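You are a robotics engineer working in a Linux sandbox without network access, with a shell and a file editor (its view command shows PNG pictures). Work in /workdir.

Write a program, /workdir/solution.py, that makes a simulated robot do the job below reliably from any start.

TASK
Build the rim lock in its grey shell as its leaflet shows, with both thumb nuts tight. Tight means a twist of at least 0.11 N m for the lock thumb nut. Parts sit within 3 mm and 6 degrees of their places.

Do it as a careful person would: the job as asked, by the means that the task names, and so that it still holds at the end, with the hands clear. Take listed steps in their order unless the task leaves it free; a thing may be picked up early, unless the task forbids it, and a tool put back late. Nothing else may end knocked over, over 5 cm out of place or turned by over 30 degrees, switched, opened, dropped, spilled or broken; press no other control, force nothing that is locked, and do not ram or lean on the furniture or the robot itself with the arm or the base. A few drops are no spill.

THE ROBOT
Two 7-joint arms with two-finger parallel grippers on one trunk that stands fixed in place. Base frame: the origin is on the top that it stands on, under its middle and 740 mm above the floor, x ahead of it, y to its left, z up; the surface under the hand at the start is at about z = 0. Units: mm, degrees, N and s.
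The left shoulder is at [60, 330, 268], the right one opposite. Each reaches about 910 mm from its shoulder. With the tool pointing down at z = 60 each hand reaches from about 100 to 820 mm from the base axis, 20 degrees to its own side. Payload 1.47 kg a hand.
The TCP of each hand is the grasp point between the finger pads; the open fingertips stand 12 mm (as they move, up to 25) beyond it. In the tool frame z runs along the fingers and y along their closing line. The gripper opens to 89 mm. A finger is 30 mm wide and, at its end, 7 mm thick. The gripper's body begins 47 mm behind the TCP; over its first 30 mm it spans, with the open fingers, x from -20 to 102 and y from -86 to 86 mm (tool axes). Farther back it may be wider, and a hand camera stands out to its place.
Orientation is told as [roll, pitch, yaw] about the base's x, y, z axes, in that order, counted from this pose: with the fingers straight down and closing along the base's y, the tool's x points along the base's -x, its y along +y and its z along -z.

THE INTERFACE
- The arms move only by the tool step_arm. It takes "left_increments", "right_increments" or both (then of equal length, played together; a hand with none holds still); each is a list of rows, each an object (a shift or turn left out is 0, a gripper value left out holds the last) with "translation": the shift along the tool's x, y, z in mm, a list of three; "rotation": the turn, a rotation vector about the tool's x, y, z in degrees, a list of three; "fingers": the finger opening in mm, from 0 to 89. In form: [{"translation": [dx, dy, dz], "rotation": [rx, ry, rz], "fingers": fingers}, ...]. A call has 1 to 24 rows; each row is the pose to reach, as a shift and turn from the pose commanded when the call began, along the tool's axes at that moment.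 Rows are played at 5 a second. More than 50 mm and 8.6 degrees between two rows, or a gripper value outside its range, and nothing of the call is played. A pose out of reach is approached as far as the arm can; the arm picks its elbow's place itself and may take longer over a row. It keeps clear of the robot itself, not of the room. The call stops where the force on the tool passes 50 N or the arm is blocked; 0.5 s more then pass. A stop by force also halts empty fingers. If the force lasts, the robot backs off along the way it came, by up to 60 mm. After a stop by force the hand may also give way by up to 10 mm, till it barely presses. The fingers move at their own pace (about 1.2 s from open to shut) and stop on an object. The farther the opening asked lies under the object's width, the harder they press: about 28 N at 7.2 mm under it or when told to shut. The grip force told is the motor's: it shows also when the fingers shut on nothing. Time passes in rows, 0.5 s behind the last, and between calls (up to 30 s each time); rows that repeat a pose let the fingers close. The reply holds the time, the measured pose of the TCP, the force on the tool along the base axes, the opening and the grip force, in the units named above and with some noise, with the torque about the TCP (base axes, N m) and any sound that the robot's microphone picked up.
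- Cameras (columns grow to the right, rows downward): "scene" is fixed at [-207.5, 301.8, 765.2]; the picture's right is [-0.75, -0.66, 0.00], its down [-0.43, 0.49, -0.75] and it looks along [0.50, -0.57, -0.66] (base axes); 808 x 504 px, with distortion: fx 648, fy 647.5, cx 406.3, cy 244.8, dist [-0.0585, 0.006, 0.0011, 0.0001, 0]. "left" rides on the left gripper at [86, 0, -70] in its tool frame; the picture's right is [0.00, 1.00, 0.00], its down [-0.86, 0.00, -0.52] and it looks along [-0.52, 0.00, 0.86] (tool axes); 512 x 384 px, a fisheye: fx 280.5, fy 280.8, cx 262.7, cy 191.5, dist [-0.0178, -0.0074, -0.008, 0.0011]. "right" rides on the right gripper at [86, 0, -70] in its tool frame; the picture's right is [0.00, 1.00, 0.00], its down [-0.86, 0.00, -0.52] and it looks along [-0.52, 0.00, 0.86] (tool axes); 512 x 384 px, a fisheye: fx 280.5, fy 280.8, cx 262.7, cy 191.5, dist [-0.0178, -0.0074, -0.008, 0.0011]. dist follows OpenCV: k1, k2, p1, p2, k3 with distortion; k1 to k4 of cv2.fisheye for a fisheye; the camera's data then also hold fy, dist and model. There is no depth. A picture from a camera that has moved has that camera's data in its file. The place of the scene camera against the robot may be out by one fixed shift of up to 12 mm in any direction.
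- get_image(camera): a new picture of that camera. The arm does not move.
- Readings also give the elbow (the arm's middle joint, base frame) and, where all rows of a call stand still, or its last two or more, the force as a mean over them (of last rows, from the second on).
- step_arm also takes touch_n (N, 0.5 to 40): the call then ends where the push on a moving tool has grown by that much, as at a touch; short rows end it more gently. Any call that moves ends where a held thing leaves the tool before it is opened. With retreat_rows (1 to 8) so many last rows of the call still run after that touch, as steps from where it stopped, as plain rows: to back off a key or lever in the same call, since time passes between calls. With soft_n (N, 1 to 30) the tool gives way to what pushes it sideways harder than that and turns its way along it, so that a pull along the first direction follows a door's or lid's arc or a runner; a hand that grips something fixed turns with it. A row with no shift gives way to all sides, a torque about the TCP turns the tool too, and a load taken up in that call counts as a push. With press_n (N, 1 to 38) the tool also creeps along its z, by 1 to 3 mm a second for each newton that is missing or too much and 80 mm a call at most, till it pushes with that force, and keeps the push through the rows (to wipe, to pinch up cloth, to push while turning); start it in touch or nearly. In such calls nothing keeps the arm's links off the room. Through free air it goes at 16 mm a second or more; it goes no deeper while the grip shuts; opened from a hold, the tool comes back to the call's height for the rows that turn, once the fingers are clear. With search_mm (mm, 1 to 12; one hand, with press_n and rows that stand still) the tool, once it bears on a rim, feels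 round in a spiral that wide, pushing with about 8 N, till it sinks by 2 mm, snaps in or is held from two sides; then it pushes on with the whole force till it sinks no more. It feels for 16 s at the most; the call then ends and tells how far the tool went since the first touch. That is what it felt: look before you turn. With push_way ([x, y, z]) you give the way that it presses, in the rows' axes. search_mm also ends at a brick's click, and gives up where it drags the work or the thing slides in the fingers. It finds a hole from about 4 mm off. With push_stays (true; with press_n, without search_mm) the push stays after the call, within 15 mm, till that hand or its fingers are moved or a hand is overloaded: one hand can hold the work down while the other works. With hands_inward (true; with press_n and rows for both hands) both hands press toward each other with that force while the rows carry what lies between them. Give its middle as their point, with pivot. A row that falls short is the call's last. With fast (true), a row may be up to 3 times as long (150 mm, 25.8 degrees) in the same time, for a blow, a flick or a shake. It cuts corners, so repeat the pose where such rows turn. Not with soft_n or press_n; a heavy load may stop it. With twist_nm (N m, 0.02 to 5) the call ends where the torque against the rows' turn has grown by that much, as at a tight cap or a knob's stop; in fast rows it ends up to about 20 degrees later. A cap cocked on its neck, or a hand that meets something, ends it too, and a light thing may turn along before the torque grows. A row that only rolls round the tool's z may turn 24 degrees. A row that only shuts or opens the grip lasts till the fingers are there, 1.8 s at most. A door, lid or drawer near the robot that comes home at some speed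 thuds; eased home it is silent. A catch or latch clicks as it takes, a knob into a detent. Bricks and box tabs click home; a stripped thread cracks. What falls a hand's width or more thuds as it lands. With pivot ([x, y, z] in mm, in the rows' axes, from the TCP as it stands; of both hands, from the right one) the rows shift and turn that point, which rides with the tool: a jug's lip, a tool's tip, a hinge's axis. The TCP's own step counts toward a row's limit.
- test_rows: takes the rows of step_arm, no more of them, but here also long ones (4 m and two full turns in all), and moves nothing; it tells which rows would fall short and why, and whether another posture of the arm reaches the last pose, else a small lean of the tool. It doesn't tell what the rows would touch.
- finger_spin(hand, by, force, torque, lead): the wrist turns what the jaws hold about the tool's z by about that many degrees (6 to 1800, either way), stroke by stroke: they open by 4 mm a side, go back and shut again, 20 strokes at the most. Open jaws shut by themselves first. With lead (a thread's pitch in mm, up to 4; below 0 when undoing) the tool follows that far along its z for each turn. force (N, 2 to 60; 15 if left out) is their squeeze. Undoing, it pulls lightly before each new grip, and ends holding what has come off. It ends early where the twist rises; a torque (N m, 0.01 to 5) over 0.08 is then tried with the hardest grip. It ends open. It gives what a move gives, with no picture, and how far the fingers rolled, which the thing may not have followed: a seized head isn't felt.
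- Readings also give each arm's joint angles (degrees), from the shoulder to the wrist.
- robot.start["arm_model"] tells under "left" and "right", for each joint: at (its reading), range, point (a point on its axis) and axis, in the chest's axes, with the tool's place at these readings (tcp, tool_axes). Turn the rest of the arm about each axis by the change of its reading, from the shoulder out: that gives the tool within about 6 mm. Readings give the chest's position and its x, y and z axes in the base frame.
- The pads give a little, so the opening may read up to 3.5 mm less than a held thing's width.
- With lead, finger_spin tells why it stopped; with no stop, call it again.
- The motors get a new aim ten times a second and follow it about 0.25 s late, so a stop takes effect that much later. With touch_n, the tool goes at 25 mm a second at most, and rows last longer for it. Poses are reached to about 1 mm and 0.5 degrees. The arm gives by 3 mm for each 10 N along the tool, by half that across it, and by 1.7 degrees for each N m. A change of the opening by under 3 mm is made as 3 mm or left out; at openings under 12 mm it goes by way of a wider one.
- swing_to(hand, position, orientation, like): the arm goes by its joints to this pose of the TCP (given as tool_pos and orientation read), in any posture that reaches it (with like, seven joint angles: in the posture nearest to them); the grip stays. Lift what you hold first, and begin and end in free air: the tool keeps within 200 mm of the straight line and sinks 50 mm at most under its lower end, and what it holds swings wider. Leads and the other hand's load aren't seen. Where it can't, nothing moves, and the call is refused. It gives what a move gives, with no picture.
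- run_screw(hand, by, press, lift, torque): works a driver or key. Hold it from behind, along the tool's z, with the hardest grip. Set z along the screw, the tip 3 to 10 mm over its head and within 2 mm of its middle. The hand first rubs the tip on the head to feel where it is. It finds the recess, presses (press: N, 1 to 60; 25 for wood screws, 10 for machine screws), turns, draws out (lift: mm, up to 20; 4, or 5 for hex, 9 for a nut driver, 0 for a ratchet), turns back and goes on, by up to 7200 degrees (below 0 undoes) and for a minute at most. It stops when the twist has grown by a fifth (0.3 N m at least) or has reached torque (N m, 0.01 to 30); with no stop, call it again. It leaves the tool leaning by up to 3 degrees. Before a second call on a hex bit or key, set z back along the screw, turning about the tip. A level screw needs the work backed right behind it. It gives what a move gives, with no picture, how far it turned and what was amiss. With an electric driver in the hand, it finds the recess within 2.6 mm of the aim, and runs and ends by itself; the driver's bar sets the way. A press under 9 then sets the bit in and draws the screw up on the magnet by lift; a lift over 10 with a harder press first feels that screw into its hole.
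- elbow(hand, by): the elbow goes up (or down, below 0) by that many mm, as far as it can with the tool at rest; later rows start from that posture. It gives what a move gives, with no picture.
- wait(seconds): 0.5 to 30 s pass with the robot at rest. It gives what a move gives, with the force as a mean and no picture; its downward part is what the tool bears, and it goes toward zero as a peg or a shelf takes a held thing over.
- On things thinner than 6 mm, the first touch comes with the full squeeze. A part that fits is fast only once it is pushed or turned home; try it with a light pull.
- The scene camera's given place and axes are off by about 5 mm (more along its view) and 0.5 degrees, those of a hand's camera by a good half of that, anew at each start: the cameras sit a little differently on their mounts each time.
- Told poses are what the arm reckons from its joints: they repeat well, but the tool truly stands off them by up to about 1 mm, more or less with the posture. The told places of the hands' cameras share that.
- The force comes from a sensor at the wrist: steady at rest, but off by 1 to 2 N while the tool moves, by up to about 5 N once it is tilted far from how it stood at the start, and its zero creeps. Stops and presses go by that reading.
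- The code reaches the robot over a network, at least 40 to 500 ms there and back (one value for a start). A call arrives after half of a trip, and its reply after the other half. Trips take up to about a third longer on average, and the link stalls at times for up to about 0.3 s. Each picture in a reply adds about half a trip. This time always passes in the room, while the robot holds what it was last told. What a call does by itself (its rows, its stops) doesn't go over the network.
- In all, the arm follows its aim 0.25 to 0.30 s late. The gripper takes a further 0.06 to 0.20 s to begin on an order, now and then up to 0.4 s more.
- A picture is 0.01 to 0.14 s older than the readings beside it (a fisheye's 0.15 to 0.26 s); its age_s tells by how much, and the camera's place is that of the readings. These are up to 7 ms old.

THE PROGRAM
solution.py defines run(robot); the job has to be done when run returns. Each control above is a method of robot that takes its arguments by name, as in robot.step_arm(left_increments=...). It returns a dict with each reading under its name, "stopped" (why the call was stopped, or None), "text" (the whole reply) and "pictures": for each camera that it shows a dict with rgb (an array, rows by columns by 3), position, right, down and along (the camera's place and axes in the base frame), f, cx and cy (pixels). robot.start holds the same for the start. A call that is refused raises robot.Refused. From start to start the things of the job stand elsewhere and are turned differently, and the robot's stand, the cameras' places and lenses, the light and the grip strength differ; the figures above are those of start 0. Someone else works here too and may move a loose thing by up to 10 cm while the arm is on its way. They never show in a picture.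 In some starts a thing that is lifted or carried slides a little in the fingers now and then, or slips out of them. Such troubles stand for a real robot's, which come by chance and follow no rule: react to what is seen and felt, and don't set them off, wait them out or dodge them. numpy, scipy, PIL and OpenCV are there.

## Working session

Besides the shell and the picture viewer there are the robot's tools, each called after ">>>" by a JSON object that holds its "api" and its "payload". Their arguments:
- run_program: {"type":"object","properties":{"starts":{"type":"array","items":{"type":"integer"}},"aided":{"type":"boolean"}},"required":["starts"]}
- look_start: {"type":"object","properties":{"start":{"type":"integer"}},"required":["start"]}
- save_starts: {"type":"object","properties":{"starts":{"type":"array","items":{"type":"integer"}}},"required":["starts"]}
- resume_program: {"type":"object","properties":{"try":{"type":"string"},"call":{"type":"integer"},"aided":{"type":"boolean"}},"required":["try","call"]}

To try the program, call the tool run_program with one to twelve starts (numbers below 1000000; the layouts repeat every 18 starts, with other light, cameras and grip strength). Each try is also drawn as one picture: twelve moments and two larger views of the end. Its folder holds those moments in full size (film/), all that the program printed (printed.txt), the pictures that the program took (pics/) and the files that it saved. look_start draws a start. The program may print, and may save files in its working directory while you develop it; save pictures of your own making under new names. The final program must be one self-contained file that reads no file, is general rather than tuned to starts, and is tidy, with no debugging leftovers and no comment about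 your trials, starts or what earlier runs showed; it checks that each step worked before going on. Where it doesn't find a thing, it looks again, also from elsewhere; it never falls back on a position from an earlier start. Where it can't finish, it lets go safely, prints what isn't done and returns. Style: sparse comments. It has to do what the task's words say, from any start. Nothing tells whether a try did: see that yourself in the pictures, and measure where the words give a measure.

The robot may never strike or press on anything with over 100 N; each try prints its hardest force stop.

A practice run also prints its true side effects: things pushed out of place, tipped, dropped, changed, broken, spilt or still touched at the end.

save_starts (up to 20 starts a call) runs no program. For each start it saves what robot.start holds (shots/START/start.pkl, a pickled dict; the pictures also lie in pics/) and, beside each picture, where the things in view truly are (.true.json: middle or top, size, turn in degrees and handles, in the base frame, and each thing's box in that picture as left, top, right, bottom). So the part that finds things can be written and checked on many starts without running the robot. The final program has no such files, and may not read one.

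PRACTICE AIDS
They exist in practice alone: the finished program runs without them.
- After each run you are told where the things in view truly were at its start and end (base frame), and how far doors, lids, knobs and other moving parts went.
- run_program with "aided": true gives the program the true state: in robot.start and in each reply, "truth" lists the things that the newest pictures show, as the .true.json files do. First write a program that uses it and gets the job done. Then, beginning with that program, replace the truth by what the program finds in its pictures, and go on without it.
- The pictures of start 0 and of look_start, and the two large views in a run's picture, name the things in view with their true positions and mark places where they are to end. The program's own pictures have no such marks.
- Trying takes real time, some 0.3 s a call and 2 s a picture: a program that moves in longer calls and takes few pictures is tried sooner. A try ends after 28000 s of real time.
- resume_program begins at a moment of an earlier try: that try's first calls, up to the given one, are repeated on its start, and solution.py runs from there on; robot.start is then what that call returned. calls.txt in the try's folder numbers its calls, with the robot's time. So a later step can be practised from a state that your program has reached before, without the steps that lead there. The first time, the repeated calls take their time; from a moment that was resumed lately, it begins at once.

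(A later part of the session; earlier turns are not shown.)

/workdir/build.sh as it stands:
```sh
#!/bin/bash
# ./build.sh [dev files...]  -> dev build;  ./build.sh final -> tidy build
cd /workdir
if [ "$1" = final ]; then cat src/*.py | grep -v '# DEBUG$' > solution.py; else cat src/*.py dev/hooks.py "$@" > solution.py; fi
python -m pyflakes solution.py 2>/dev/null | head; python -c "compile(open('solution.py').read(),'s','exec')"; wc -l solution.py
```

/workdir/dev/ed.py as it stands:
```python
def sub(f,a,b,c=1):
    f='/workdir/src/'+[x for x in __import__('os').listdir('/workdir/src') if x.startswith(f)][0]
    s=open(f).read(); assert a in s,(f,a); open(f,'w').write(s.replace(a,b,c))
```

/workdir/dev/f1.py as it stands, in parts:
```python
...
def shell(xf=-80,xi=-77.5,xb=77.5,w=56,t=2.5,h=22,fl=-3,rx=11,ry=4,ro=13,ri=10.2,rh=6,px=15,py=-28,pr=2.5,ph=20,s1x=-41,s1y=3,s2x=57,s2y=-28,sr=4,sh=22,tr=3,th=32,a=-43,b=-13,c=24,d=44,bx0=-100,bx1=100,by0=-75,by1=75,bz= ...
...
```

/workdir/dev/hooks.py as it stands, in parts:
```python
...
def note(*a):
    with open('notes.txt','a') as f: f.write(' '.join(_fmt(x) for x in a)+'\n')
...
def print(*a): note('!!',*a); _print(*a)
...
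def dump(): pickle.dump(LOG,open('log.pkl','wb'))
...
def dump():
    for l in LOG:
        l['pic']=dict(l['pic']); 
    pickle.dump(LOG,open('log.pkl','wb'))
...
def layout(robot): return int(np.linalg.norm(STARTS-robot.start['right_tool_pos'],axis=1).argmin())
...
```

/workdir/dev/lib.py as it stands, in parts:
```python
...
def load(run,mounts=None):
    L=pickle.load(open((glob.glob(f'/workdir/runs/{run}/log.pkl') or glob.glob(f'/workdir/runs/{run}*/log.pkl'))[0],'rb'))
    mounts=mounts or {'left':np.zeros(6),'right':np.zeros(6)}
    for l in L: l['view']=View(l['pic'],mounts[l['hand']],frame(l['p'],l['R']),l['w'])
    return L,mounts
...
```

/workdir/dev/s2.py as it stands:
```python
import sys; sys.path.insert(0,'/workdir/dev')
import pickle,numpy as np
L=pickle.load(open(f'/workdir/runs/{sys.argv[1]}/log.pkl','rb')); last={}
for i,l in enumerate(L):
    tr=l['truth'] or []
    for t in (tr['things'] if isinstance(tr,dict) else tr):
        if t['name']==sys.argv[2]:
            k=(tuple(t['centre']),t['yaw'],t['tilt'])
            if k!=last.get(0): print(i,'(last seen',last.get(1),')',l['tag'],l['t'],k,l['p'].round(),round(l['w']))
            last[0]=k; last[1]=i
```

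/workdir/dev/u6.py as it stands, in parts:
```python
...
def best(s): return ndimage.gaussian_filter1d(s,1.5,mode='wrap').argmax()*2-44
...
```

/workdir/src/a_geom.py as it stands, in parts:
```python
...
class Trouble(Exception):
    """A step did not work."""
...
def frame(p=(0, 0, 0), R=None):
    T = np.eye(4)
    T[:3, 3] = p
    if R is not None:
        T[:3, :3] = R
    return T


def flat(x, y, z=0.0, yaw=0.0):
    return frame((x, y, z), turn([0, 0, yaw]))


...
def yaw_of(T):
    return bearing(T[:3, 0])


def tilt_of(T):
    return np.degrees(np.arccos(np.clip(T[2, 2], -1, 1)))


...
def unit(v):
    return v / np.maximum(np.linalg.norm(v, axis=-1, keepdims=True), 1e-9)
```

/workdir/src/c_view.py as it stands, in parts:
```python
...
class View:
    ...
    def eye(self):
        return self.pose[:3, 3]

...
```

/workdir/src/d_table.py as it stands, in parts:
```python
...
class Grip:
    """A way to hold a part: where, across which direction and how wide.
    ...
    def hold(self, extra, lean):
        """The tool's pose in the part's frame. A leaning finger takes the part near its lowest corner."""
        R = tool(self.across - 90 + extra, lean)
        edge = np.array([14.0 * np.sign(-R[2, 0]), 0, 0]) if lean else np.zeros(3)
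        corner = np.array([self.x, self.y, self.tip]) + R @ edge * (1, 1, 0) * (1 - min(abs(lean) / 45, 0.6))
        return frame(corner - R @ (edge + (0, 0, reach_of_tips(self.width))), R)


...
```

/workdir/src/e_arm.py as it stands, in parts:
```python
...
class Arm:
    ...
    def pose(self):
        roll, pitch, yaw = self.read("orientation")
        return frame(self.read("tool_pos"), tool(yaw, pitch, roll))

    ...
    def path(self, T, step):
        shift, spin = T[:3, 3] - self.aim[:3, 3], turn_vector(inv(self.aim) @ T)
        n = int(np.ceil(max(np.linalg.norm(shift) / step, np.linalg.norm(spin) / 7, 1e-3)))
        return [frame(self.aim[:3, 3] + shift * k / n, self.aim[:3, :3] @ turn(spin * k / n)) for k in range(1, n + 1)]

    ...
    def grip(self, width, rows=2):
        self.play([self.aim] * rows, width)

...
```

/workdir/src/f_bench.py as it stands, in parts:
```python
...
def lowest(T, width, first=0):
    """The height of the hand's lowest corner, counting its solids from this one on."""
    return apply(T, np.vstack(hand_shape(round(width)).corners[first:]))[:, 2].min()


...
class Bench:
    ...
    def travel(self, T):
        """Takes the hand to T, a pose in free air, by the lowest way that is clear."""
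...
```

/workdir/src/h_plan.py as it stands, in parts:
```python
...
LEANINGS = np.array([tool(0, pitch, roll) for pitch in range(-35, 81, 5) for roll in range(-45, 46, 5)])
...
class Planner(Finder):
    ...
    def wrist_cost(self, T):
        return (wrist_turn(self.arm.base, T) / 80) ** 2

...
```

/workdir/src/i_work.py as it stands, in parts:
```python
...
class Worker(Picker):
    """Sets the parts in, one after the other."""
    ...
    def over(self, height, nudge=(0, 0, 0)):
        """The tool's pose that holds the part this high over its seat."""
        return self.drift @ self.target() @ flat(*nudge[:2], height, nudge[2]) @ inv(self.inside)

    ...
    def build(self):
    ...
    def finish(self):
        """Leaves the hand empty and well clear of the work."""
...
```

```bash
cd /workdir && python - <<'E'
import sys; sys.path.insert(0,'dev')
from ed import sub
sub('h_','''        cost += np.degrees(np.arccos((LEANINGS[:, 2] @ R.T @ part.pose[:3, 2]).max().clip(-1, 1))) / 4
''','''        tilts = np.degrees(np.arccos((LEANINGS[:, 2] @ R.T @ part.pose[:3, 2]).clip(-1, 1)))
        cost += part.detour + np.abs(tilts - part.lies).min() / 4
''')
sub('h_','return None, 100 if part.is_knob else 15','return None, part.detour * (not plan.grip.is_pinch)')
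sub('h_','if best and plan.cost + 15 * grip.is_pinch > best.cost:','if best and plan.cost > best.cost:')
sub('h_','(best and plan.cost + 15 * grip.is_pinch > best.cost)','(best and plan.cost > best.cost)')
sub('h_','''        hold, last = inv(self.inside), -20
        for P in [np.eye(4)] * bool(hold[2, 2] < -0.6) + sorted((frame(R=R) @ self.inside for R in LEANINGS), key=tilt_of):
''','''        hold, last, goal = inv(self.inside), -20, part.lies * self.plan.grip.is_pinch
        poses = [np.eye(4)] * bool(hold[2, 2] < -0.6) + [frame(R=R) @ self.inside for R in LEANINGS]
        for P in sorted(poses, key=lambda P: abs(tilt_of(P) - goal) - tilt_of(P @ hold) / 10):
''')
sub('h_','''            if tilt_of(P) > last + 8 and fingers > bottom - 12 and lowest(P @ hold, self.arm.width + 10, 4) > 8:
                last = tilt_of(P)
''','''            if abs(tilt_of(P) - goal) > last + 8 and fingers > bottom - 12 and lowest(P @ hold, self.arm.width + 10, 4) > 8:
                last = abs(tilt_of(P) - goal)
''')
sub('h_','''            costs = [self.wrist_cost(P @ inv(self.inside)) + min([self.wrist_cost(flat(*spot, yaw_of(P)) @ plan.hold) for plan in again] or [0]) for P in poses]
''','''            costs = [self.wrist_cost(P @ inv(self.inside)) - 9 * part.is_knob * P[:3, 2] @ unit(spot - self.arm.base) +
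                     min([self.wrist_cost(flat(*spot, yaw_of(P)) @ plan.hold) for plan in again] or [0]) for P in poses]
''')
sub('d_t','''        self.pose, self.seated, self.fallen''','''        self.detour, self.lies = (100, 72) if self.is_knob else (15, 0)
        self.pose, self.seated, self.fallen''')
E
cat > dev/y4.py <<'E'
def run(robot):
    n=layout(robot); rng=np.random.default_rng(n+SEED); w=Worker(robot)
    todo={p.name for k,p in enumerate(w.parts) if (k+n+SEED)%2==0}
    set_in,install=w.set_in,w.install
    def drop(part):
        if part.name not in todo: return set_in(part)
        todo.remove(part.name); w.drift=np.eye(4)
        w.travel(w.over(max(part.clears+19,45-part.seat[2,3])+rng.uniform(-10,15),(*rng.normal(0,10,2),rng.normal(0,8))))
        w.arm.grip(w.arm.width+12,3); w.plan.grip=Grip(0,0,0,200,None,None); note('DROP',part.name)
        raise Trouble('test drop')
    def inst(part,aside=False):
        try: install(part,aside)
        except Trouble as e: note('FAILED',part.name,e); part.seated=True; part.pose=w.shell.pose@part.seat; raise
    w.set_in=drop; w.install=inst
    try: w.build()
    except Trouble as e: print(repr(e))
    finally: dump()
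    w.finish()
SEED=0
E
./build.sh dev/y4.py; python -u dev/h2.py k 0 | cut -c1-170
```

```text
2006 solution.py
k knob [43.0, -555.0, 15.0] -165.0 72 found 1.33 [  43. -555.   15.] 15 72 4s
  plan pinch 8.537736462515939e-07 cost 100.61923493345506 span 44.599998474121094 opening 54.599998474121094 seat False
     choose 12s place 0s (array([   3., -675.,    4.]), 72, 'tool lean', 0)
0 dead bolt [317.0, -241.0, 36.0] -78.0 90 found 1.49 [ 317. -240.   36.] -78 90 8s
  plan pinch 0.17343458417804503 cost 32.266136663346145 span 16.5 opening 19.5 seat False
     choose 2s place 1s (array([ -64., -622.,   10.]), 45, 'tool lean', 45)
```

>>> {"api": "run_program", "payload": {"starts": [0,1,2,3,4,5,7,8,9,13,15,16], "aided": true}}

```text
start 0: the program ran to its end; ended at 1450 s after 943 calls; force stops 0; side effects: none; picture: runs/023_start0/film.png
truly, at the start (base frame, mm): dead bolt middle [433.0, -25.0, 9.0], turned 108.0 degrees; brass lock lever middle [311.0, -31.0, 18.0], turned -94.0 degrees; black lock lever middle [267.0, -28.0, 18.0], turned -93.0 degrees; copper lock lever middle [215.0, -30.0, 18.0], turned -90.0 degrees; latch bolt middle [383.0, 102.0, 9.0], turned -177.0 degrees; lock follower middle [146.0, -34.0, 10.0], turned 1.0 degrees; latch spring middle [240.0, -199.0, 5.0], turned -176.0 degrees; lock cover middle [264.0, -562.0, 15.0], turned 2.0 degrees; door knob middle [178.0, -286.0, 38.0], turned -8.0 degrees; lock thumb nut middle [235.0, -358.0, 7.0], turned -152.0 degrees; lock thumb nut middle [242.0, -303.0, 7.0], turned -34.0 degrees; rim lock leaflet middle [616.0, -192.0, 133.0], turned -90.0 degrees; brass cover plate middle [390.0, 315.0, 20.0], turned -90.0 degrees
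truly, at the end (base frame, mm): dead bolt middle [322.0, -220.0, 31.0], turned -90.0 degrees; brass lock lever middle [322.0, -243.0, 27.0], turned -90.0 degrees; black lock lever middle [322.0, -243.0, 30.0], turned -89.0 degrees; copper lock lever middle [321.0, -243.0, 33.0], turned -90.0 degrees; latch bolt middle [379.0, -223.0, 31.0], turned -90.0 degrees; lock follower middle [348.0, -259.0, 35.0], turned -92.0 degrees; latch spring middle [383.0, -306.0, 27.0], turned -90.0 degrees; lock cover middle [30.0, -590.0, 8.0], turned 60.0 degrees; door knob middle [178.0, -286.0, 38.0], turned -8.0 degrees; lock thumb nut middle [235.0, -358.0, 7.0], turned -152.0 degrees; lock thumb nut middle [242.0, -303.0, 7.0], turned -34.0 degrees; black dimmer knob middle [225.0, 390.0, 17.0], turned -90.0 degrees
test drop; trying again
test drop; trying again
test drop; trying again
test drop; trying again
Missing('the follower is not to be found')
Not in place: cover, first thumb nut, second thumb nut, knob.

start 1: the program ran to its end; ended at 1913 s after 1116 calls; force stops 0; side effects: none; picture: runs/023_start1/film.png
truly, at the start (base frame, mm): dead bolt middle [376.0, 106.0, 9.0], turned 60.0 degrees; brass lock lever middle [325.0, -30.0, 18.0], turned -90.0 degrees; black lock lever middle [269.0, -21.0, 18.0], turned -92.0 degrees; copper lock lever middle [214.0, -24.0, 18.0], turned -81.0 degrees; latch bolt middle [417.0, -108.0, 9.0], turned -167.0 degrees; lock follower middle [149.0, -65.0, 10.0], turned 146.0 degrees; latch spring middle [216.0, -216.0, 5.0], turned -97.0 degrees; lock cover middle [377.0, -500.0, 20.0], turned -79.0 degrees; door knob middle [197.0, -139.0, 38.0], turned -85.0 degrees; lock thumb nut middle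 [119.0, -217.0, 7.0], turned -146.0 degrees; lock thumb nut middle [458.0, -293.0, 7.0], turned -113.0 degrees; rim lock leaflet middle [609.0, -335.0, 133.0], turned -86.0 degrees; brass cover plate middle [390.0, 315.0, 20.0], turned -90.0 degrees
truly, at the end (base frame, mm): dead bolt middle [322.0, -220.0, 31.0], turned -90.0 degrees; brass lock lever middle [322.0, -243.0, 27.0], turned -89.0 degrees; black lock lever middle [323.0, -243.0, 30.0], turned -91.0 degrees; copper lock lever middle [322.0, -243.0, 33.0], turned -89.0 degrees; latch bolt middle [379.0, -223.0, 31.0], turned -90.0 degrees; lock follower middle [360.0, -263.0, 32.0], turned -91.0 degrees; latch spring middle [383.0, -306.0, 27.0], turned -90.0 degrees; lock cover middle [347.0, -249.0, 62.0], turned -84.0 degrees; door knob middle [197.0, -139.0, 38.0], turned -85.0 degrees; lock thumb nut middle [119.0, -217.0, 7.0], turned -146.0 degrees; lock thumb nut middle [458.0, -293.0, 7.0], turned -113.0 degrees; rim lock leaflet middle [609.0, -335.0, 133.0], turned -86.0 degrees; black dimmer knob middle [225.0, 390.0, 17.0], turned -90.0 degrees
test drop; trying again
the brass lever is not between the fingers; trying again
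stopped on the way; trying again
the black lever is not between the fingers; trying again
stopped on the way; trying again
test drop; trying again
test drop; trying again
the fingers met something above the latch spring; trying again
test drop; trying again
Missing('the cover is not to be found')
Not in place: first thumb nut, second thumb nut, knob.

start 2: the program ran to its end; ended at 1305 s after 762 calls; force stops 0; side effects: none; picture: runs/023_start2/film.png
truly, at the start (base frame, mm): dead bolt middle [463.0, -216.0, 9.0], turned 107.0 degrees; brass lock lever middle [322.0, -33.0, 18.0], turned -88.0 degrees; black lock lever middle [266.0, -28.0, 18.0], turned -90.0 degrees; copper lock lever middle [215.0, -30.0, 18.0], turned -90.0 degrees; latch bolt middle [211.0, 122.0, 9.0], turned 147.0 degrees; lock follower middle [252.0, -354.0, 10.0], turned -141.0 degrees; latch spring middle [218.0, -297.0, 5.0], turned 170.0 degrees; lock cover middle [247.0, -556.0, 16.0], turned -5.0 degrees; door knob middle [460.0, -396.0, 38.0], turned 126.0 degrees; lock thumb nut middle [397.0, -615.0, 7.0], turned -155.0 degrees; lock thumb nut middle [138.0, -232.0, 7.0], turned 47.0 degrees; rim lock leaflet middle [626.0, -241.0, 133.0], turned -90.0 degrees
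truly, at the end (base frame, mm): dead bolt middle [323.0, -220.0, 31.0], turned -90.0 degrees; brass lock lever middle [322.0, -243.0, 27.0], turned -88.0 degrees; black lock lever middle [308.0, -264.0, 30.0], turned -90.0 degrees; copper lock lever middle [215.0, -30.0, 18.0], turned -90.0 degrees; latch bolt middle [211.0, 122.0, 9.0], turned 147.0 degrees; lock follower middle [252.0, -354.0, 10.0], turned -141.0 degrees; latch spring middle [218.0, -297.0, 5.0], turned 170.0 degrees; lock cover middle [30.0, -609.0, 8.0], turned 60.0 degrees; door knob middle [460.0, -396.0, 38.0], turned 126.0 degrees; lock thumb nut middle [397.0, -615.0, 7.0], turned -155.0 degrees; lock thumb nut middle [138.0, -232.0, 7.0], turned 47.0 degrees; black dimmer knob middle [225.0, 390.0, 17.0], turned -90.0 degrees
the dead bolt is not between the fingers; trying again
test drop; trying again
test drop; trying again
the black lever is no longer where it was; trying again
the black lever is out of reach; trying again
Missing('the black lever is not to be found')
Not in place: copper lever, latch bolt, latch spring, follower, cover, first thumb nut, second thumb nut, knob.

start 3: the program crashed; ended at 2064 s after 1115 calls; force stops 0; side effects: none; picture: runs/023_start3/film.png
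truly, at the start (base frame, mm): dead bolt middle [264.0, 81.0, 9.0], turned -143.0 degrees; brass lock lever middle [316.0, -29.0, 18.0], turned -98.0 degrees; black lock lever middle [260.0, -35.0, 18.0], turned -83.0 degrees; copper lock lever middle [215.0, -30.0, 18.0], turned -90.0 degrees; latch bolt middle [123.0, -188.0, 9.0], turned -1.0 degrees; lock follower middle [466.0, -162.0, 10.0], turned 49.0 degrees; latch spring middle [189.0, -586.0, 5.0], turned 72.0 degrees; lock cover middle [382.0, -521.0, 19.0], turned -29.0 degrees; door knob middle [460.0, -385.0, 38.0], turned -147.0 degrees; lock thumb nut middle [227.0, -344.0, 7.0], turned 120.0 degrees; lock thumb nut middle [225.0, -258.0, 7.0], turned 22.0 degrees; rim lock leaflet middle [619.0, -250.0, 133.0], turned -90.0 degrees
truly, at the end (base frame, mm): 
stopped on the way; trying again
test drop; trying again
stopped on the way; trying again
stopped on the way; trying again
test drop; trying again
stopped on the way; trying again
test drop; trying again
test drop; trying again
the fingers met something above the second thumb nut; trying again
Traceback (most recent call last):
  File "solution.py", line 2002, in run
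    try: w.build()
         ~~~~~~~^^
  File "solution.py", line 1929, in build
    self.install(part)
    ~~~~~~~~~~~~^^^^^^
  File "solution.py", line 1999, in inst
    try: install(part,aside)
         ~~~~~~~^^^^^^^^^^^^
  File "solution.py", line 1894, in install
    if self.attempt(part, aside, failed):
       ~~~~~~~~~~~~^^^^^^^^^^^^^^^^^^^^^
  File "solution.py", line 1859, in attempt
    before, views = part.pose, self.find(part)
                               ~~~~~~~~~^^^^^^
  File "solution.py", line 1362, in find
    for view in views * (part.is_knob and tilt_of(part.pose) < 20):
                ~~~~~~^~~~~~~~~~~~~~~~~~~~~~~~~~~~~~~~~~~~~~~~~~~~
TypeError: can't multiply sequence by non-int of type 'numpy.bool'

start 4: the program crashed; ended at 281 s after 158 calls; force stops 0; side effects: none; picture: runs/023_start4/film.png
truly, at the start (base frame, mm): dead bolt middle [381.0, 56.0, 9.0], turned -177.0 degrees; brass lock lever middle [315.0, -27.0, 18.0], turned -93.0 degrees; black lock lever middle [265.0, -32.0, 18.0], turned -84.0 degrees; copper lock lever middle [216.0, -27.0, 18.0], turned -83.0 degrees; latch bolt middle [425.0, -47.0, 9.0], turned 58.0 degrees; lock follower middle [439.0, -398.0, 10.0], turned 119.0 degrees; latch spring middle [298.0, -414.0, 5.0], turned 165.0 degrees; lock cover middle [389.0, -539.0, 17.0], turned 12.0 degrees; door knob middle [163.0, -206.0, 38.0], turned -74.0 degrees; lock thumb nut middle [244.0, -162.0, 7.0], turned -25.0 degrees; lock thumb nut middle [211.0, -288.0, 7.0], turned 52.0 degrees; rim lock leaflet middle [613.0, -294.0, 133.0], turned -90.0 degrees; brass cover plate middle [390.0, 315.0, 20.0], turned -90.0 degrees
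truly, at the end (base frame, mm): dead bolt middle [189.0, 150.0, 9.0], turned -92.0 degrees; brass lock lever middle [315.0, -27.0, 18.0], turned -93.0 degrees; black lock lever middle [265.0, -32.0, 18.0], turned -84.0 degrees; copper lock lever middle [216.0, -27.0, 18.0], turned -83.0 degrees; latch bolt middle [425.0, -47.0, 9.0], turned 58.0 degrees; lock follower middle [439.0, -398.0, 10.0], turned 119.0 degrees; latch spring middle [298.0, -414.0, 5.0], turned 165.0 degrees; lock cover middle [389.0, -539.0, 17.0], turned 12.0 degrees; door knob middle [163.0, -206.0, 38.0], turned -74.0 degrees; lock thumb nut middle [244.0, -162.0, 7.0], turned -25.0 degrees; lock thumb nut middle [211.0, -288.0, 7.0], turned 52.0 degrees; yellow dimmer knob middle [225.0, 286.0, 17.0], turned -90.0 degrees; blue dimmer knob middle [225.0, 338.0, 17.0], turned -90.0 degrees; black dimmer knob middle [225.0, 390.0, 17.0], turned -90.0 degrees; brass cover plate middle [390.0, 315.0, 20.0], turned -90.0 degrees
test drop; trying again
stopped on the way; trying again
Traceback (most recent call last):
  File "solution.py", line 2002, in run
    try: w.build()
         ~~~~~~~^^
  File "solution.py", line 1929, in build
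    self.install(part)
    ~~~~~~~~~~~~^^^^^^
  File "solution.py", line 1999, in inst
    try: install(part,aside)
         ~~~~~~~^^^^^^^^^^^^
  File "solution.py", line 1894, in install
    if self.attempt(part, aside, failed):
       ~~~~~~~~~~~~^^^^^^^^^^^^^^^^^^^^^
  File "solution.py", line 1859, in attempt
    before, views = part.pose, self.find(part)
                               ~~~~~~~~~^^^^^^
  File "solution.py", line 1355, in find
    for point in self.guesses(part):
                 ~~~~~~~~~~~~^^^^^^
  File "solution.py", line 1344, in guesses
    self.survey(10)
    ~~~~~~~~~~~^^^^
  File "solution.py", line 1190, in survey
    self.tint = table_tint(self.views)
                ~~~~~~~~~~^^^^^^^^^^^^
  File "solution.py", line 472, in table_tint
    return bins[list(np.unravel_index(ndimage.gaussian_filter(counts, 3).argmax(), counts.shape))] + 0.0025
                                                                                   ^^^^^^^^^^^^
AttributeError: 'int' object has no attribute 'shape'

start 5: the program crashed; ended at 2144 s after 1069 calls; force stops 0; side effects: none; picture: runs/023_start5/film.png
truly, at the start (base frame, mm): dead bolt middle [371.0, 168.0, 9.0], turned 15.0 degrees; brass lock lever middle [120.0, 31.0, 18.0], turned 2.0 degrees; black lock lever middle [132.0, -37.0, 18.0], turned 10.0 degrees; copper lock lever middle [130.0, -85.0, 18.0], turned 0.0 degrees; latch bolt middle [66.0, 132.0, 9.0], turned -30.0 degrees; lock follower middle [187.0, 165.0, 10.0], turned 61.0 degrees; latch spring middle [577.0, -140.0, 5.0], turned -166.0 degrees; lock cover middle [670.0, 76.0, 15.0], turned 56.0 degrees; door knob middle [355.0, -182.0, 38.0], turned 29.0 degrees; lock thumb nut middle [509.0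, 42.0, 7.0], turned -141.0 degrees; lock thumb nut middle [459.0, -65.0, 7.0], turned 122.0 degrees; rim lock leaflet middle [363.0, 320.0, 133.0], turned 2.0 degrees
truly, at the end (base frame, mm): dead bolt middle [319.0, 22.0, 31.0], turned 0.0 degrees; brass lock lever middle [342.0, 22.0, 27.0], turned 1.0 degrees; black lock lever middle [343.0, 23.0, 30.0], turned -1.0 degrees; copper lock lever middle [343.0, 21.0, 33.0], turned 0.0 degrees; latch bolt middle [324.0, 79.0, 31.0], turned 0.0 degrees; lock follower middle [362.0, 61.0, 32.0], turned -1.0 degrees; latch spring middle [406.0, 83.0, 27.0], turned 1.0 degrees; lock cover middle [350.0, 50.0, 50.0], turned 0.0 degrees; door knob middle [355.0, -182.0, 38.0], turned 29.0 degrees; lock thumb nut middle [408.0, 22.0, 52.0], turned -165.0 degrees; lock thumb nut middle [310.0, 53.0, 52.0], turned 146.0 degrees; rim lock leaflet middle [363.0, 320.0, 133.0], turned 2.0 degrees
test drop; trying again
test drop; trying again
the copper lever is out of reach; trying again
the copper lever is not between the fingers; trying again
the copper lever is out of reach; trying again
the fingers met something above the copper lever; trying again
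the copper lever is out of reach; trying again
test drop; trying again
test drop; trying again
test drop; trying again
Traceback (most recent call last):
  File "solution.py", line 2002, in run
    try: w.build()
         ~~~~~~~^^
  File "solution.py", line 1929, in build
    self.install(part)
    ~~~~~~~~~~~~^^^^^^
  File "solution.py", line 1999, in inst
    try: install(part,aside)
         ~~~~~~~^^^^^^^^^^^^
  File "solution.py", line 1894, in install
    if self.attempt(part, aside, failed):
       ~~~~~~~~~~~~^^^^^^^^^^^^^^^^^^^^^
  File "solution.py", line 1859, in attempt
    before, views = part.pose, self.find(part)
                               ~~~~~~~~~^^^^^^
  File "solution.py", line 1362, in find
    for view in views * (part.is_knob and tilt_of(part.pose) < 20):
                ~~~~~~^~~~~~~~~~~~~~~~~~~~~~~~~~~~~~~~~~~~~~~~~~~~
TypeError: can't multiply sequence by non-int of type 'numpy.bool'

start 7: the program crashed; ended at 1964 s after 971 calls; force stops 0; side effects: none; picture: runs/023_start7/film.png
truly, at the start (base frame, mm): dead bolt middle [340.0, -95.0, 9.0], turned 116.0 degrees; brass lock lever middle [272.0, -128.0, 18.0], turned -83.0 degrees; black lock lever middle [225.0, -128.0, 18.0], turned -92.0 degrees; copper lock lever middle [177.0, -128.0, 18.0], turned -84.0 degrees; latch bolt middle [413.0, -243.0, 9.0], turned 102.0 degrees; lock follower middle [145.0, -413.0, 10.0], turned 16.0 degrees; latch spring middle [56.0, -93.0, 5.0], turned -28.0 degrees; lock cover middle [369.0, -673.0, 15.0], turned -76.0 degrees; door knob middle [397.0, -448.0, 38.0], turned 153.0 degrees; lock thumb nut middle [192.0, -239.0, 7.0], turned -70.0 degrees; lock thumb nut middle [436.0, -374.0, 7.0], turned 14.0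 degrees; rim lock leaflet middle [565.0, -342.0, 133.0], turned -89.0 degrees; brass cover plate middle [340.0, 215.0, 20.0], turned -90.0 degrees
truly, at the end (base frame, mm): dead bolt middle [272.0, -320.0, 31.0], turned -90.0 degrees; brass lock lever middle [271.0, -343.0, 27.0], turned -87.0 degrees; black lock lever middle [272.0, -343.0, 30.0], turned -90.0 degrees; copper lock lever middle [272.0, -344.0, 33.0], turned -89.0 degrees; latch bolt middle [329.0, -324.0, 31.0], turned -90.0 degrees; lock follower middle [311.0, -362.0, 32.0], turned -91.0 degrees; lock cover middle [300.0, -350.0, 50.0], turned -90.0 degrees; door knob middle [397.0, -448.0, 38.0], turned 153.0 degrees; lock thumb nut middle [272.0, -408.0, 52.0], turned -151.0 degrees; lock thumb nut middle [303.0, -310.0, 52.0], turned 57.0 degrees; rim lock leaflet middle [565.0, -342.0, 133.0], turned -89.0 degrees
test drop; trying again
test drop; trying again
test drop; trying again
test drop; trying again
test drop; trying again
Traceback (most recent call last):
  File "solution.py", line 2002, in run
    try: w.build()
         ~~~~~~~^^
  File "solution.py", line 1929, in build
    self.install(part)
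    ~~~~~~~~~~~~^^^^^^
  File "solution.py", line 1999, in inst
    try: install(part,aside)
         ~~~~~~~^^^^^^^^^^^^
  File "solution.py", line 1894, in install
    if self.attempt(part, aside, failed):
       ~~~~~~~~~~~~^^^^^^^^^^^^^^^^^^^^^
  File "solution.py", line 1859, in attempt
    before, views = part.pose, self.find(part)
                               ~~~~~~~~~^^^^^^
  File "solution.py", line 1362, in find
    for view in views * (part.is_knob and tilt_of(part.pose) < 20):
                ~~~~~~^~~~~~~~~~~~~~~~~~~~~~~~~~~~~~~~~~~~~~~~~~~~
TypeError: can't multiply sequence by non-int of type 'numpy.bool'

start 8: the program ran to its end; ended at 1057 s after 631 calls; force stops 0; side effects: none; picture: runs/023_start8/film.png
truly, at the start (base frame, mm): dead bolt middle [268.0, 77.0, 9.0], turned 158.0 degrees; brass lock lever middle [318.0, -30.0, 18.0], turned -85.0 degrees; black lock lever middle [272.0, -37.0, 18.0], turned -88.0 degrees; copper lock lever middle [222.0, -37.0, 18.0], turned -75.0 degrees; latch bolt middle [509.0, 117.0, 9.0], turned 5.0 degrees; lock follower middle [105.0, -408.0, 10.0], turned -179.0 degrees; latch spring middle [137.0, -244.0, 5.0], turned -172.0 degrees; lock cover middle [429.0, -541.0, 16.0], turned -3.0 degrees; door knob middle [250.0, -383.0, 38.0], turned 104.0 degrees; lock thumb nut middle [467.0, -185.0, 7.0], turned 57.0 degrees; lock thumb nut middle [317.0, -437.0, 7.0], turned 84.0 degrees; rim lock leaflet middle [610.0, -232.0, 133.0], turned -85.0 degrees
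truly, at the end (base frame, mm): dead bolt middle [322.0, -219.0, 31.0], turned -90.0 degrees; brass lock lever middle [323.0, -243.0, 27.0], turned -90.0 degrees; black lock lever middle [308.0, -238.0, 30.0], turned -90.0 degrees; copper lock lever middle [222.0, -37.0, 18.0], turned -75.0 degrees; latch bolt middle [509.0, 117.0, 9.0], turned 5.0 degrees; lock follower middle [105.0, -408.0, 10.0], turned -179.0 degrees; latch spring middle [137.0, -244.0, 5.0], turned -172.0 degrees; lock cover middle [625.0, -571.0, 8.0], turned -60.0 degrees; door knob middle [250.0, -383.0, 38.0], turned 104.0 degrees; lock thumb nut middle [467.0, -185.0, 7.0], turned 57.0 degrees; lock thumb nut middle [317.0, -437.0, 7.0], turned 84.0 degrees; rim lock leaflet middle [610.0, -232.0, 133.0], turned -85.0 degrees; brass cover plate middle [390.0, 315.0, 20.0], turned -90.0 degrees; black dimmer knob middle [225.0, 390.0, 17.0], turned -90.0 degrees
the dead bolt is not between the fingers; trying again
test drop; trying again
test drop; trying again
Missing('the black lever is not to be found')
Not in place: copper lever, latch bolt, latch spring, follower, cover, first thumb nut, second thumb nut, knob.

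start 9: the program ran to its end; ended at 1084 s after 643 calls; force stops 0; side effects: none; picture: runs/023_start9/film.png
truly, at the start (base frame, mm): dead bolt middle [428.0, -48.0, 9.0], turned 29.0 degrees; brass lock lever middle [318.0, -222.0, 18.0], turned -79.0 degrees; black lock lever middle [259.0, -222.0, 18.0], turned -84.0 degrees; copper lock lever middle [211.0, -239.0, 18.0], turned -85.0 degrees; latch bolt middle [236.0, -108.0, 9.0], turned 76.0 degrees; lock follower middle [175.0, -475.0, 10.0], turned -33.0 degrees; latch spring middle [138.0, -545.0, 5.0], turned -167.0 degrees; lock cover middle [400.0, -675.0, 20.0], turned -90.0 degrees; door knob middle [56.0, -602.0, 38.0], turned -135.0 degrees; lock thumb nut middle [481.0, -725.0, 7.0], turned -95.0 degrees; lock thumb nut middle [216.0, -530.0, 7.0], turned -76.0 degrees; brass cover plate middle [390.0, 115.0, 20.0], turned -90.0 degrees; yellow dimmer knob middle [225.0, 86.0, 17.0], turned -90.0 degrees; blue dimmer knob middle [225.0, 138.0, 17.0], turned -90.0 degrees
truly, at the end (base frame, mm): dead bolt middle [322.0, -419.0, 31.0], turned -90.0 degrees; brass lock lever middle [302.0, -441.0, 34.0], turned -90.0 degrees; black lock lever middle [259.0, -222.0, 18.0], turned -84.0 degrees; copper lock lever middle [211.0, -239.0, 18.0], turned -85.0 degrees; latch bolt middle [236.0, -108.0, 9.0], turned 76.0 degrees; lock follower middle [175.0, -475.0, 10.0], turned -33.0 degrees; latch spring middle [138.0, -545.0, 5.0], turned -167.0 degrees; lock cover middle [102.0, -751.0, 8.0], turned 162.0 degrees; door knob middle [56.0, -602.0, 38.0], turned -135.0 degrees; lock thumb nut middle [481.0, -725.0, 7.0], turned -95.0 degrees; lock thumb nut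 middle [216.0, -530.0, 7.0], turned -76.0 degrees; brass cover plate middle [390.0, 115.0, 20.0], turned -90.0 degrees; blue dimmer knob middle [225.0, 138.0, 17.0], turned -90.0 degrees; black dimmer knob middle [225.0, 190.0, 17.0], turned -90.0 degrees; yellow dimmer knob middle [225.0, 86.0, 17.0], turned -90.0 degrees; switch panel leaflet middle [619.0, 330.0, 133.0], turned -90.0 degrees
test drop; trying again
Missing('the brass lever is not to be found')
Not in place: black lever, copper lever, latch bolt, latch spring, follower, cover, first thumb nut, second thumb nut, knob.

start 13: the program crashed; ended at 2316 s after 1121 calls; force stops 0; side effects: none; picture: runs/023_start13/film.png
truly, at the start (base frame, mm): dead bolt middle [497.0, 11.0, 9.0], turned 6.0 degrees; brass lock lever middle [322.0, -134.0, 18.0], turned -83.0 degrees; black lock lever middle [261.0, -133.0, 18.0], turned -95.0 degrees; copper lock lever middle [208.0, -133.0, 18.0], turned -88.0 degrees; latch bolt middle [443.0, -142.0, 9.0], turned -136.0 degrees; lock follower middle [226.0, -342.0, 10.0], turned 103.0 degrees; latch spring middle [306.0, -544.0, 5.0], turned 40.0 degrees; lock cover middle [415.0, -671.0, 8.0], turned 3.0 degrees; door knob middle [191.0, -241.0, 38.0], turned 131.0 degrees; lock thumb nut middle [112.0, -446.0, 7.0], turned 149.0 degrees; lock thumb nut middle [477.0, -518.0, 7.0], turned -63.0 degrees; rim lock leaflet middle [614.0, -339.0, 133.0], turned -91.0 degrees; brass cover plate middle [390.0, 215.0, 20.0], turned -90.0 degrees; yellow dimmer knob middle [225.0, 186.0, 17.0], turned -90.0 degrees
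truly, at the end (base frame, mm): dead bolt middle [321.0, -319.0, 31.0], turned -90.0 degrees; brass lock lever middle [321.0, -343.0, 27.0], turned -89.0 degrees; black lock lever middle [321.0, -343.0, 30.0], turned -90.0 degrees; copper lock lever middle [322.0, -343.0, 33.0], turned -89.0 degrees; latch bolt middle [379.0, -324.0, 31.0], turned -90.0 degrees; lock follower middle [360.0, -363.0, 32.0], turned -90.0 degrees; latch spring middle [383.0, -406.0, 27.0], turned -91.0 degrees; lock cover middle [349.0, -351.0, 50.0], turned -90.0 degrees; door knob middle [191.0, -241.0, 38.0], turned 131.0 degrees; lock thumb nut middle [322.0, -408.0, 52.0], turned 160.0 degrees; lock thumb nut middle [353.0, -310.0, 52.0], turned -30.0 degrees; rim lock leaflet middle [614.0, -339.0, 133.0], turned -91.0 degrees
test drop; trying again
test drop; trying again
the copper lever is not between the fingers; trying again
the copper lever is not between the fingers; trying again
the copper lever has turned in the fingers; trying again
test drop; trying again
the follower is not between the fingers; trying again
test drop; trying again
test drop; trying again
Traceback (most recent call last):
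  File "solution.py", line 2002, in run
    try: w.build()
         ~~~~~~~^^
  File "solution.py", line 1929, in build
    self.install(part)
    ~~~~~~~~~~~~^^^^^^
  File "solution.py", line 1999, in inst
    try: install(part,aside)
         ~~~~~~~^^^^^^^^^^^^
  File "solution.py", line 1894, in install
    if self.attempt(part, aside, failed):
       ~~~~~~~~~~~~^^^^^^^^^^^^^^^^^^^^^
  File "solution.py", line 1859, in attempt
    before, views = part.pose, self.find(part)
                               ~~~~~~~~~^^^^^^
  File "solution.py", line 1362, in find
    for view in views * (part.is_knob and tilt_of(part.pose) < 20):
                ~~~~~~^~~~~~~~~~~~~~~~~~~~~~~~~~~~~~~~~~~~~~~~~~~~
TypeError: can't multiply sequence by non-int of type 'numpy.bool'

start 15: the program ran to its end; ended at 1255 s after 824 calls; force stops 0; side effects: none; picture: runs/023_start15/film.png
truly, at the start (base frame, mm): dead bolt middle [451.0, -81.0, 9.0], turned 38.0 degrees; brass lock lever middle [322.0, -128.0, 18.0], turned -90.0 degrees; black lock lever middle [269.0, -127.0, 18.0], turned -84.0 degrees; copper lock lever middle [212.0, -138.0, 18.0], turned -85.0 degrees; latch bolt middle [422.0, -204.0, 9.0], turned -171.0 degrees; lock follower middle [472.0, -399.0, 10.0], turned -22.0 degrees; latch spring middle [98.0, -152.0, 5.0], turned -44.0 degrees; lock cover middle [425.0, -535.0, 20.0], turned -70.0 degrees; door knob middle [155.0, -486.0, 38.0], turned 80.0 degrees; lock thumb nut middle [244.0, -478.0, 7.0], turned -157.0 degrees; lock thumb nut middle [232.0, -342.0, 7.0], turned 122.0 degrees; brass cover plate middle [390.0, 215.0, 20.0], turned -90.0 degrees; rim lock leaflet middle [619.0, -350.0, 133.0], turned -90.0 degrees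; yellow dimmer knob middle [225.0, 186.0, 17.0], turned -90.0 degrees
truly, at the end (base frame, mm): dead bolt middle [322.0, -319.0, 31.0], turned -91.0 degrees; brass lock lever middle [321.0, -343.0, 27.0], turned -88.0 degrees; black lock lever middle [322.0, -343.0, 30.0], turned -90.0 degrees; copper lock lever middle [321.0, -343.0, 33.0], turned -89.0 degrees; latch bolt middle [379.0, -323.0, 31.0], turned -90.0 degrees; lock follower middle [361.0, -362.0, 32.0], turned -89.0 degrees; lock cover middle [356.0, -347.0, 61.0], turned -81.0 degrees; door knob middle [155.0, -486.0, 38.0], turned 80.0 degrees; lock thumb nut middle [244.0, -478.0, 7.0], turned -157.0 degrees; lock thumb nut middle [232.0, -342.0, 7.0], turned 122.0 degrees; brass cover plate middle [390.0, 215.0, 20.0], turned -90.0 degrees; blue dimmer knob middle [225.0, 238.0, 17.0], turned -90.0 degrees; yellow dimmer knob middle [225.0, 186.0, 17.0], turned -90.0 degrees; black dimmer knob middle [225.0, 290.0, 17.0], turned -90.0 degrees; switch panel leaflet middle [619.0, 430.0, 133.0], turned -90.0 degrees
test drop; trying again
test drop; trying again
test drop; trying again
test drop; trying again
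Missing('the cover is not to be found')
Not in place: first thumb nut, second thumb nut, knob.

start 16: the program ran to its end; ended at 1596 s after 854 calls; force stops 0; side effects: none; picture: runs/023_start16/film.png
truly, at the start (base frame, mm): dead bolt middle [397.0, -115.0, 9.0], turned 22.0 degrees; brass lock lever middle [324.0, -23.0, 18.0], turned -80.0 degrees; black lock lever middle [256.0, -21.0, 18.0], turned -91.0 degrees; copper lock lever middle [216.0, -25.0, 18.0], turned -89.0 degrees; latch bolt middle [542.0, 29.0, 9.0], turned -19.0 degrees; lock follower middle [205.0, -197.0, 10.0], turned -145.0 degrees; latch spring middle [386.0, -9.0, 5.0], turned -116.0 degrees; lock cover middle [453.0, -545.0, 16.0], turned -10.0 degrees; door knob middle [311.0, -509.0, 38.0], turned 7.0 degrees; lock thumb nut middle [366.0, -393.0, 7.0], turned 100.0 degrees; lock thumb nut middle [164.0, -468.0, 7.0], turned -81.0 degrees; rim lock leaflet middle [608.0, -236.0, 133.0], turned -86.0 degrees
truly, at the end (base frame, mm): dead bolt middle [322.0, -219.0, 31.0], turned -90.0 degrees; brass lock lever middle [320.0, -244.0, 27.0], turned -86.0 degrees; black lock lever middle [368.0, -232.0, 30.0], turned -17.0 degrees; copper lock lever middle [216.0, -25.0, 18.0], turned -89.0 degrees; latch bolt middle [542.0, 29.0, 9.0], turned -19.0 degrees; lock follower middle [205.0, -197.0, 10.0], turned -145.0 degrees; latch spring middle [386.0, -9.0, 5.0], turned -116.0 degrees; lock cover middle [300.0, -644.0, 8.0], turned -160.0 degrees; door knob middle [311.0, -509.0, 38.0], turned 7.0 degrees; lock thumb nut middle [366.0, -393.0, 7.0], turned 100.0 degrees; lock thumb nut middle [164.0, -468.0, 7.0], turned -81.0 degrees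; rim lock leaflet middle [608.0, -236.0, 133.0], turned -86.0 degrees; brass cover plate middle [390.0, 315.0, 20.0], turned -90.0 degrees; black dimmer knob middle [225.0, 390.0, 17.0], turned -90.0 degrees
test drop; trying again
test drop; trying again
the black lever is no longer where it was; trying again
the black lever is no longer where it was; trying again
the black lever is no longer where it was; trying again
the black lever is no longer where it was; trying again
Missing('the black lever is not to be found')
Not in place: copper lever, latch bolt, latch spring, follower, cover, first thumb nut, second thumb nut, knob.
```

```bash
cd /workdir; python - <<'E'
import sys; sys.path.insert(0,'dev')
from ed import sub
sub('g_','views * (part.is_knob and tilt_of(part.pose) < 20)','views if part.is_knob and tilt_of(part.pose) < 20 else ()')
E
last(){ tac runs/023_start$1/notes.txt | sed '/DROP/q' | tac | grep -v "^    shell\|in hand 0.*False\|changed by\|carried\|recognise" | head -${2:-6} | cut -c1-170; }; for n in 0 1 15 2 8 16 9; do echo "## $n"; last $n 7; done; echo "## 4"; last 4 14
```

```text
## 0
DROP follower
!! test drop; trying again
  hunt 0.71 (304.36 -307.36 38.75) -169.10 84.34 (((348.00 -259.00 35.00) -92.00 45))
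  hunt 0.70 (393.49 -310.26 35.88) 86.83 85.16 (((348.00 -259.00 35.00) -92.00 45))
spotted (follower) missing
  plan pinch 0.01 cost 17.83 span 32.20 opening 42.20 seat False
  pick 1.82 [#183 true [264.0, -562.0, 15.0] yaw 2.0 tilt 7 | est [ 264.1 -561.6   15.4] 2.5]
## 1
DROP cover
!! test drop; trying again
  hunt 1.89 (346.05 -249.25 62.86) -84.14 8.85 (((347.00 -249.00 62.00) -84.00 9))
  hunt 0.44 (471.43 -214.93 54.19) 91.82 117.26 (((347.00 -249.00 62.00) -84.00 9))
  hunt 0.36 (471.79 -225.08 64.47) 89.36 61.98 (((347.00 -249.00 62.00) -84.00 9))
  hunt 1.75 (345.88 -249.08 62.79) -84.04 8.85 (((347.00 -249.00 62.00) -84.00 9))
spotted (cover) missing
## 15
DROP cover
!! test drop; trying again
  hunt -8.62 (454.29 -375.20 60.74) 91.22 47.08 (((356.00 -347.00 61.00) -81.00 9))
  hunt -8.31 (459.02 -388.95 63.50) -89.94 53.26 (((356.00 -347.00 61.00) -81.00 9))
spotted () missing
  hunt 0.38 (520.97 246.26 52.65) 78.13 99.68 (((356.00 -347.00 61.00) -81.00 9))
  hunt 0.57 (518.23 271.79 58.19) 91.76 76.73 (((356.00 -347.00 61.00) -81.00 9))
## 2
DROP black lever
!! test drop; trying again
  hunt 1.25 (307.40 -264.69 29.40) 90.43 147.52 (((308.00 -264.00 30.00) -90.00 148))
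  plan pinch 50.33 cost 62.50 span 4.00 opening 7.00 seat False
  drag (317.72 -279.44 64.62) (-14.11 -7.55 0.00)
  hunt 1.27 (307.25 -264.65 29.30) -89.60 147.44 (((308.00 -264.00 30.00) -90.00 148))
  plan (90 0 0) 0.00 cost 41.26 span 24.30 opening 29.30 seat True
## 8
DROP black lever
!! test drop; trying again
  hunt 0.97 (303.58 -208.43 37.40) 87.95 99.33 (((308.00 -238.00 30.00) -90.00 148))
  hunt -7.24 (292.04 -63.53 31.52) -175.44 65.27 (((308.00 -238.00 30.00) -90.00 148))
  hunt 0.87 (305.34 -237.67 38.70) 88.03 77.77 (((308.00 -238.00 30.00) -90.00 148))
  hunt 1.41 (308.10 -237.07 29.62) -89.94 147.98 (((308.00 -238.00 30.00) -90.00 148))
spotted (black lever) missing
## 16
DROP black lever
!! test drop; trying again
  hunt 0.84 (368.30 -232.45 30.28) -17.36 13.46 (((368.00 -232.00 30.00) -17.00 165))
  hunt 0.64 (358.04 -221.07 38.62) -13.09 70.01 (((368.00 -232.00 30.00) -17.00 165))
  hunt 1.00 (368.31 -232.41 30.06) -17.30 165.70 (((368.00 -232.00 30.00) -17.00 165))
  hunt 0.57 (498.78 -146.50 11.10) -83.87 54.10 (((368.00 -232.00 30.00) -17.00 165))
  plan (90 0 0) 0.00 cost 41.25 span 24.30 opening 29.30 seat True
## 9
DROP brass lever
!! test drop; trying again
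  hunt 1.22 (302.40 -440.97 34.05) -90.25 67.67 (((302.00 -441.00 34.00) -90.00 67))
  hunt 1.32 (302.03 -441.42 34.21) -90.25 67.82 (((302.00 -441.00 34.00) -90.00 67))
  hunt 1.30 (302.26 -440.90 34.23) -90.28 68.48 (((302.00 -441.00 34.00) -90.00 67))
  hunt 1.12 (302.30 -441.23 33.80) -90.20 68.16 (((302.00 -441.00 34.00) -90.00 67))
spotted () missing
## 4
DROP dead bolt
!! test drop; trying again
  hunt 1.39 (315.47 -230.09 35.70) -101.93 90.87 (((316.00 -229.00 36.00) -101.00 90))
  hunt 1.26 (315.50 -230.19 36.25) -101.91 90.73 (((316.00 -229.00 36.00) -101.00 90))
  hunt 1.42 (315.87 -229.50 35.45) -102.21 91.29 (((316.00 -229.00 36.00) -101.00 90))
  plan pinch 0.84 cost 22.71 span 38.40 opening 48.40 seat False
  pick 1.45 [#39 true [316.0, -229.0, 36.0] yaw -101.0 tilt 90 | est [ 315.9 -229.5   35.5] -102.2]
  width 38.90
  STOP None 24.77 5.14 (184.40 166.70 109.00) 38.90 ()
!! stopped on the way; trying again
  put down (189.69 148.15) 16.29 1.22
```

```bash
cd /workdir && tail -4 runs/023_start4/notes.txt | cut -c1-200; tail -5 runs/023_start4/calls.txt | cut -c1-200; sec(){ sed -n "/== $2/,/== $3/p" runs/023_start$1/notes.txt | sed -n '/DROP/,$p' | grep "hunt\|plan\|drag\|!!\|put down\|width\|touch" | cut -c1-130; }; echo "## 5"; sec 5 copper latch; echo "## 13"; sec 13 copper latch; python - <<'E'
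import pickle,subprocess
L=pickle.load(open('/workdir/runs/023_start0/log.pkl','rb')); ids=[i for i,l in enumerate(L) if l['tag']=='follower']; print(ids[:14])
E
for r in "021_start1 brass lock lever" "021_start3 dead bolt" "018_start6 black lock lever"; do set -- $r; n=$1; shift; python dev/s2.py $n "$*" | tail -2 | cut -c1-150; done
```

```text
  width 38.90
  STOP None 24.77 5.14 (184.40 166.70 109.00) 38.90 ()
!! stopped on the way; trying again
  put down (189.69 148.15) 16.29 1.22
154 274.0 s step_arm
155 275.9 s step_arm
156 277.6 s step_arm
157 279.6 s step_arm
158 280.6 s step_arm
## 5
!! test drop; trying again
  hunt 1.70 (343.39 7.20 30.68) -0.48 37.73 (((343.00 8.00 31.00) 0.00 38))
  plan pinch 37.27 cost 74.83 span 3.45 opening 6.45 seat False
!! the copper lever is out of reach; trying again
  hunt 1.76 (343.36 7.28 30.57) -0.51 37.44 (((343.00 8.00 31.00) 0.00 38))
  drag (344.94 17.79 63.39) (11.41 -11.21 0.00)
  hunt 1.60 (344.34 7.06 30.61) -0.20 37.37 (((344.00 7.00 31.00) 0.00 37))
  plan pinch 37.63 cost 75.00 span 3.46 opening 6.46 seat False
  touch 0.77
  width 0.00
!! the copper lever is not between the fingers; trying again
  hunt 1.71 (344.45 7.12 30.67) -0.17 37.18 (((344.00 7.00 31.00) 0.00 37))
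  plan pinch 37.82 cost 76.47 span 3.47 opening 6.47 seat False
!! the copper lever is out of reach; trying again
  hunt 1.68 (344.38 7.11 30.39) -0.14 37.26 (((344.00 7.00 31.00) 0.00 37))
  drag (338.42 14.50 66.32) (14.84 -5.97 0.00)
  hunt 1.68 (345.61 7.07 30.58) -0.11 37.10 (((345.00 7.00 31.00) 0.00 37))
  plan pinch 37.90 cost 77.02 span 3.47 opening 6.47 seat False
  touch 7.11
!! the fingers met something above the copper lever; trying again
  hunt 1.71 (345.60 7.14 30.74) -0.22 37.47 (((345.00 7.00 31.00) 0.00 37))
  plan pinch 22.53 cost 69.69 span 4.71 opening 7.71 seat False
!! the copper lever is out of reach; trying again
  hunt 1.75 (345.58 7.18 30.57) -0.22 37.50 (((345.00 7.00 31.00) 0.00 37))
  plan pinch 37.50 cost 96.66 span 3.46 opening 6.46 seat False
  drag (336.31 17.72 66.40) (13.58 -8.46 0.00)
  hunt 1.70 (347.49 7.13 30.59) -0.11 37.26 (((347.00 7.00 31.00) 0.00 37))
  plan pinch 0.05 cost 40.33 span 66.30 opening 69.30 seat False
  width 66.10
  put down (444.03 -283.95) 2.26 3.15
  hunt 2.09 (445.53 -282.38 1.48) -30.67 0.00 (((445.00 -282.00 2.00) -31.00 0))
  plan (90 0 0) 0.00 cost 1.62 span 24.30 opening 34.30 seat True
  width 24.10
## 13
!! test drop; trying again
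  hunt 1.85 (343.80 -350.46 31.06) -96.15 8.41 (((344.00 -350.00 31.00) -96.00 10))
  plan pinch 8.27 cost 26.37 span 24.20 opening 34.20 seat False
  width 0.00
!! the copper lever is not between the fingers; trying again
  hunt 2.09 (346.46 -349.05 28.60) -93.51 7.25 (((347.00 -349.00 28.00) -94.00 8))
  drag (353.89 -347.65 55.38) (15.89 -1.85 0.00)
  hunt 2.03 (360.71 -350.57 28.52) -93.26 7.70 (((361.00 -350.00 28.00) -93.00 8))
  plan pinch 3.01 cost 19.87 span 24.20 opening 34.20 seat False
  touch 1.60
  width 24.10
  put down (156.00 -698.00) 0.00 1.17
  hunt 2.11 (155.60 -697.84 1.54) -79.95 0.00 (((156.00 -698.00 2.00) -80.00 0))
  plan (90 0 0) 0.00 cost 2.17 span 24.30 opening 34.30 seat True
  width 15.60
!! the copper lever is not between the fingers; trying again
  hunt 2.11 (153.88 -698.88 1.71) -79.59 0.00 (((154.00 -699.00 2.00) -80.00 0))
  plan (0 0 0) 0.00 cost 17.16 span 66.40 opening 76.40 seat False
  width 66.00
  put down (156.00 -698.00) 0.00 0.05
  hunt 2.04 (156.76 -698.68 1.70) -120.71 0.00 (((157.00 -699.00 2.00) -121.00 0))
  plan (90 0 0) 0.00 cost 2.49 span 24.30 opening 34.30 seat True
  width 24.10
!! the copper lever has turned in the fingers; trying again
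  put down (156.00 -698.00) 0.00 3.83
  hunt 2.13 (157.66 -700.94 1.54) -60.08 0.00 (((158.00 -701.00 2.00) -60.00 0))
  plan (90 0 0) 0.00 cost 2.20 span 24.30 opening 34.30 seat True
  width 24.10
[129, 130, 131, 132, 133, 134, 135, 136, 137, 138, 139, 140, 141, 142]
0 (last seen None )  11.2 ((325.0, -30.0, 18.0), -90.0, 0) [ 124. -572.  320.] 89
33 (last seen 32 ) brass lever 243.0 ((337.0, -214.0, 34.0), -115.0, 126) [ 341. -250.   86.] 89
38 (last seen 37 ) dead bolt 305.1 ((283.0, -645.0, 9.0), -138.0, 0) [ 309. -622.   34.] 39
39 (last seen 38 ) dead bolt 320.6 ((311.0, -240.0, 34.0), -95.0, 176) [ 317. -206.   93.] 89
52 (last seen 51 ) black lever 392.1 ((273.0, -127.0, 18.0), -92.0, 0) [ 272. -126.   41.] 24
53 (last seen 52 ) black lever 405.6 ((343.0, -340.0, 34.0), -83.0, 145) [ 311. -352.   85.] 89
```

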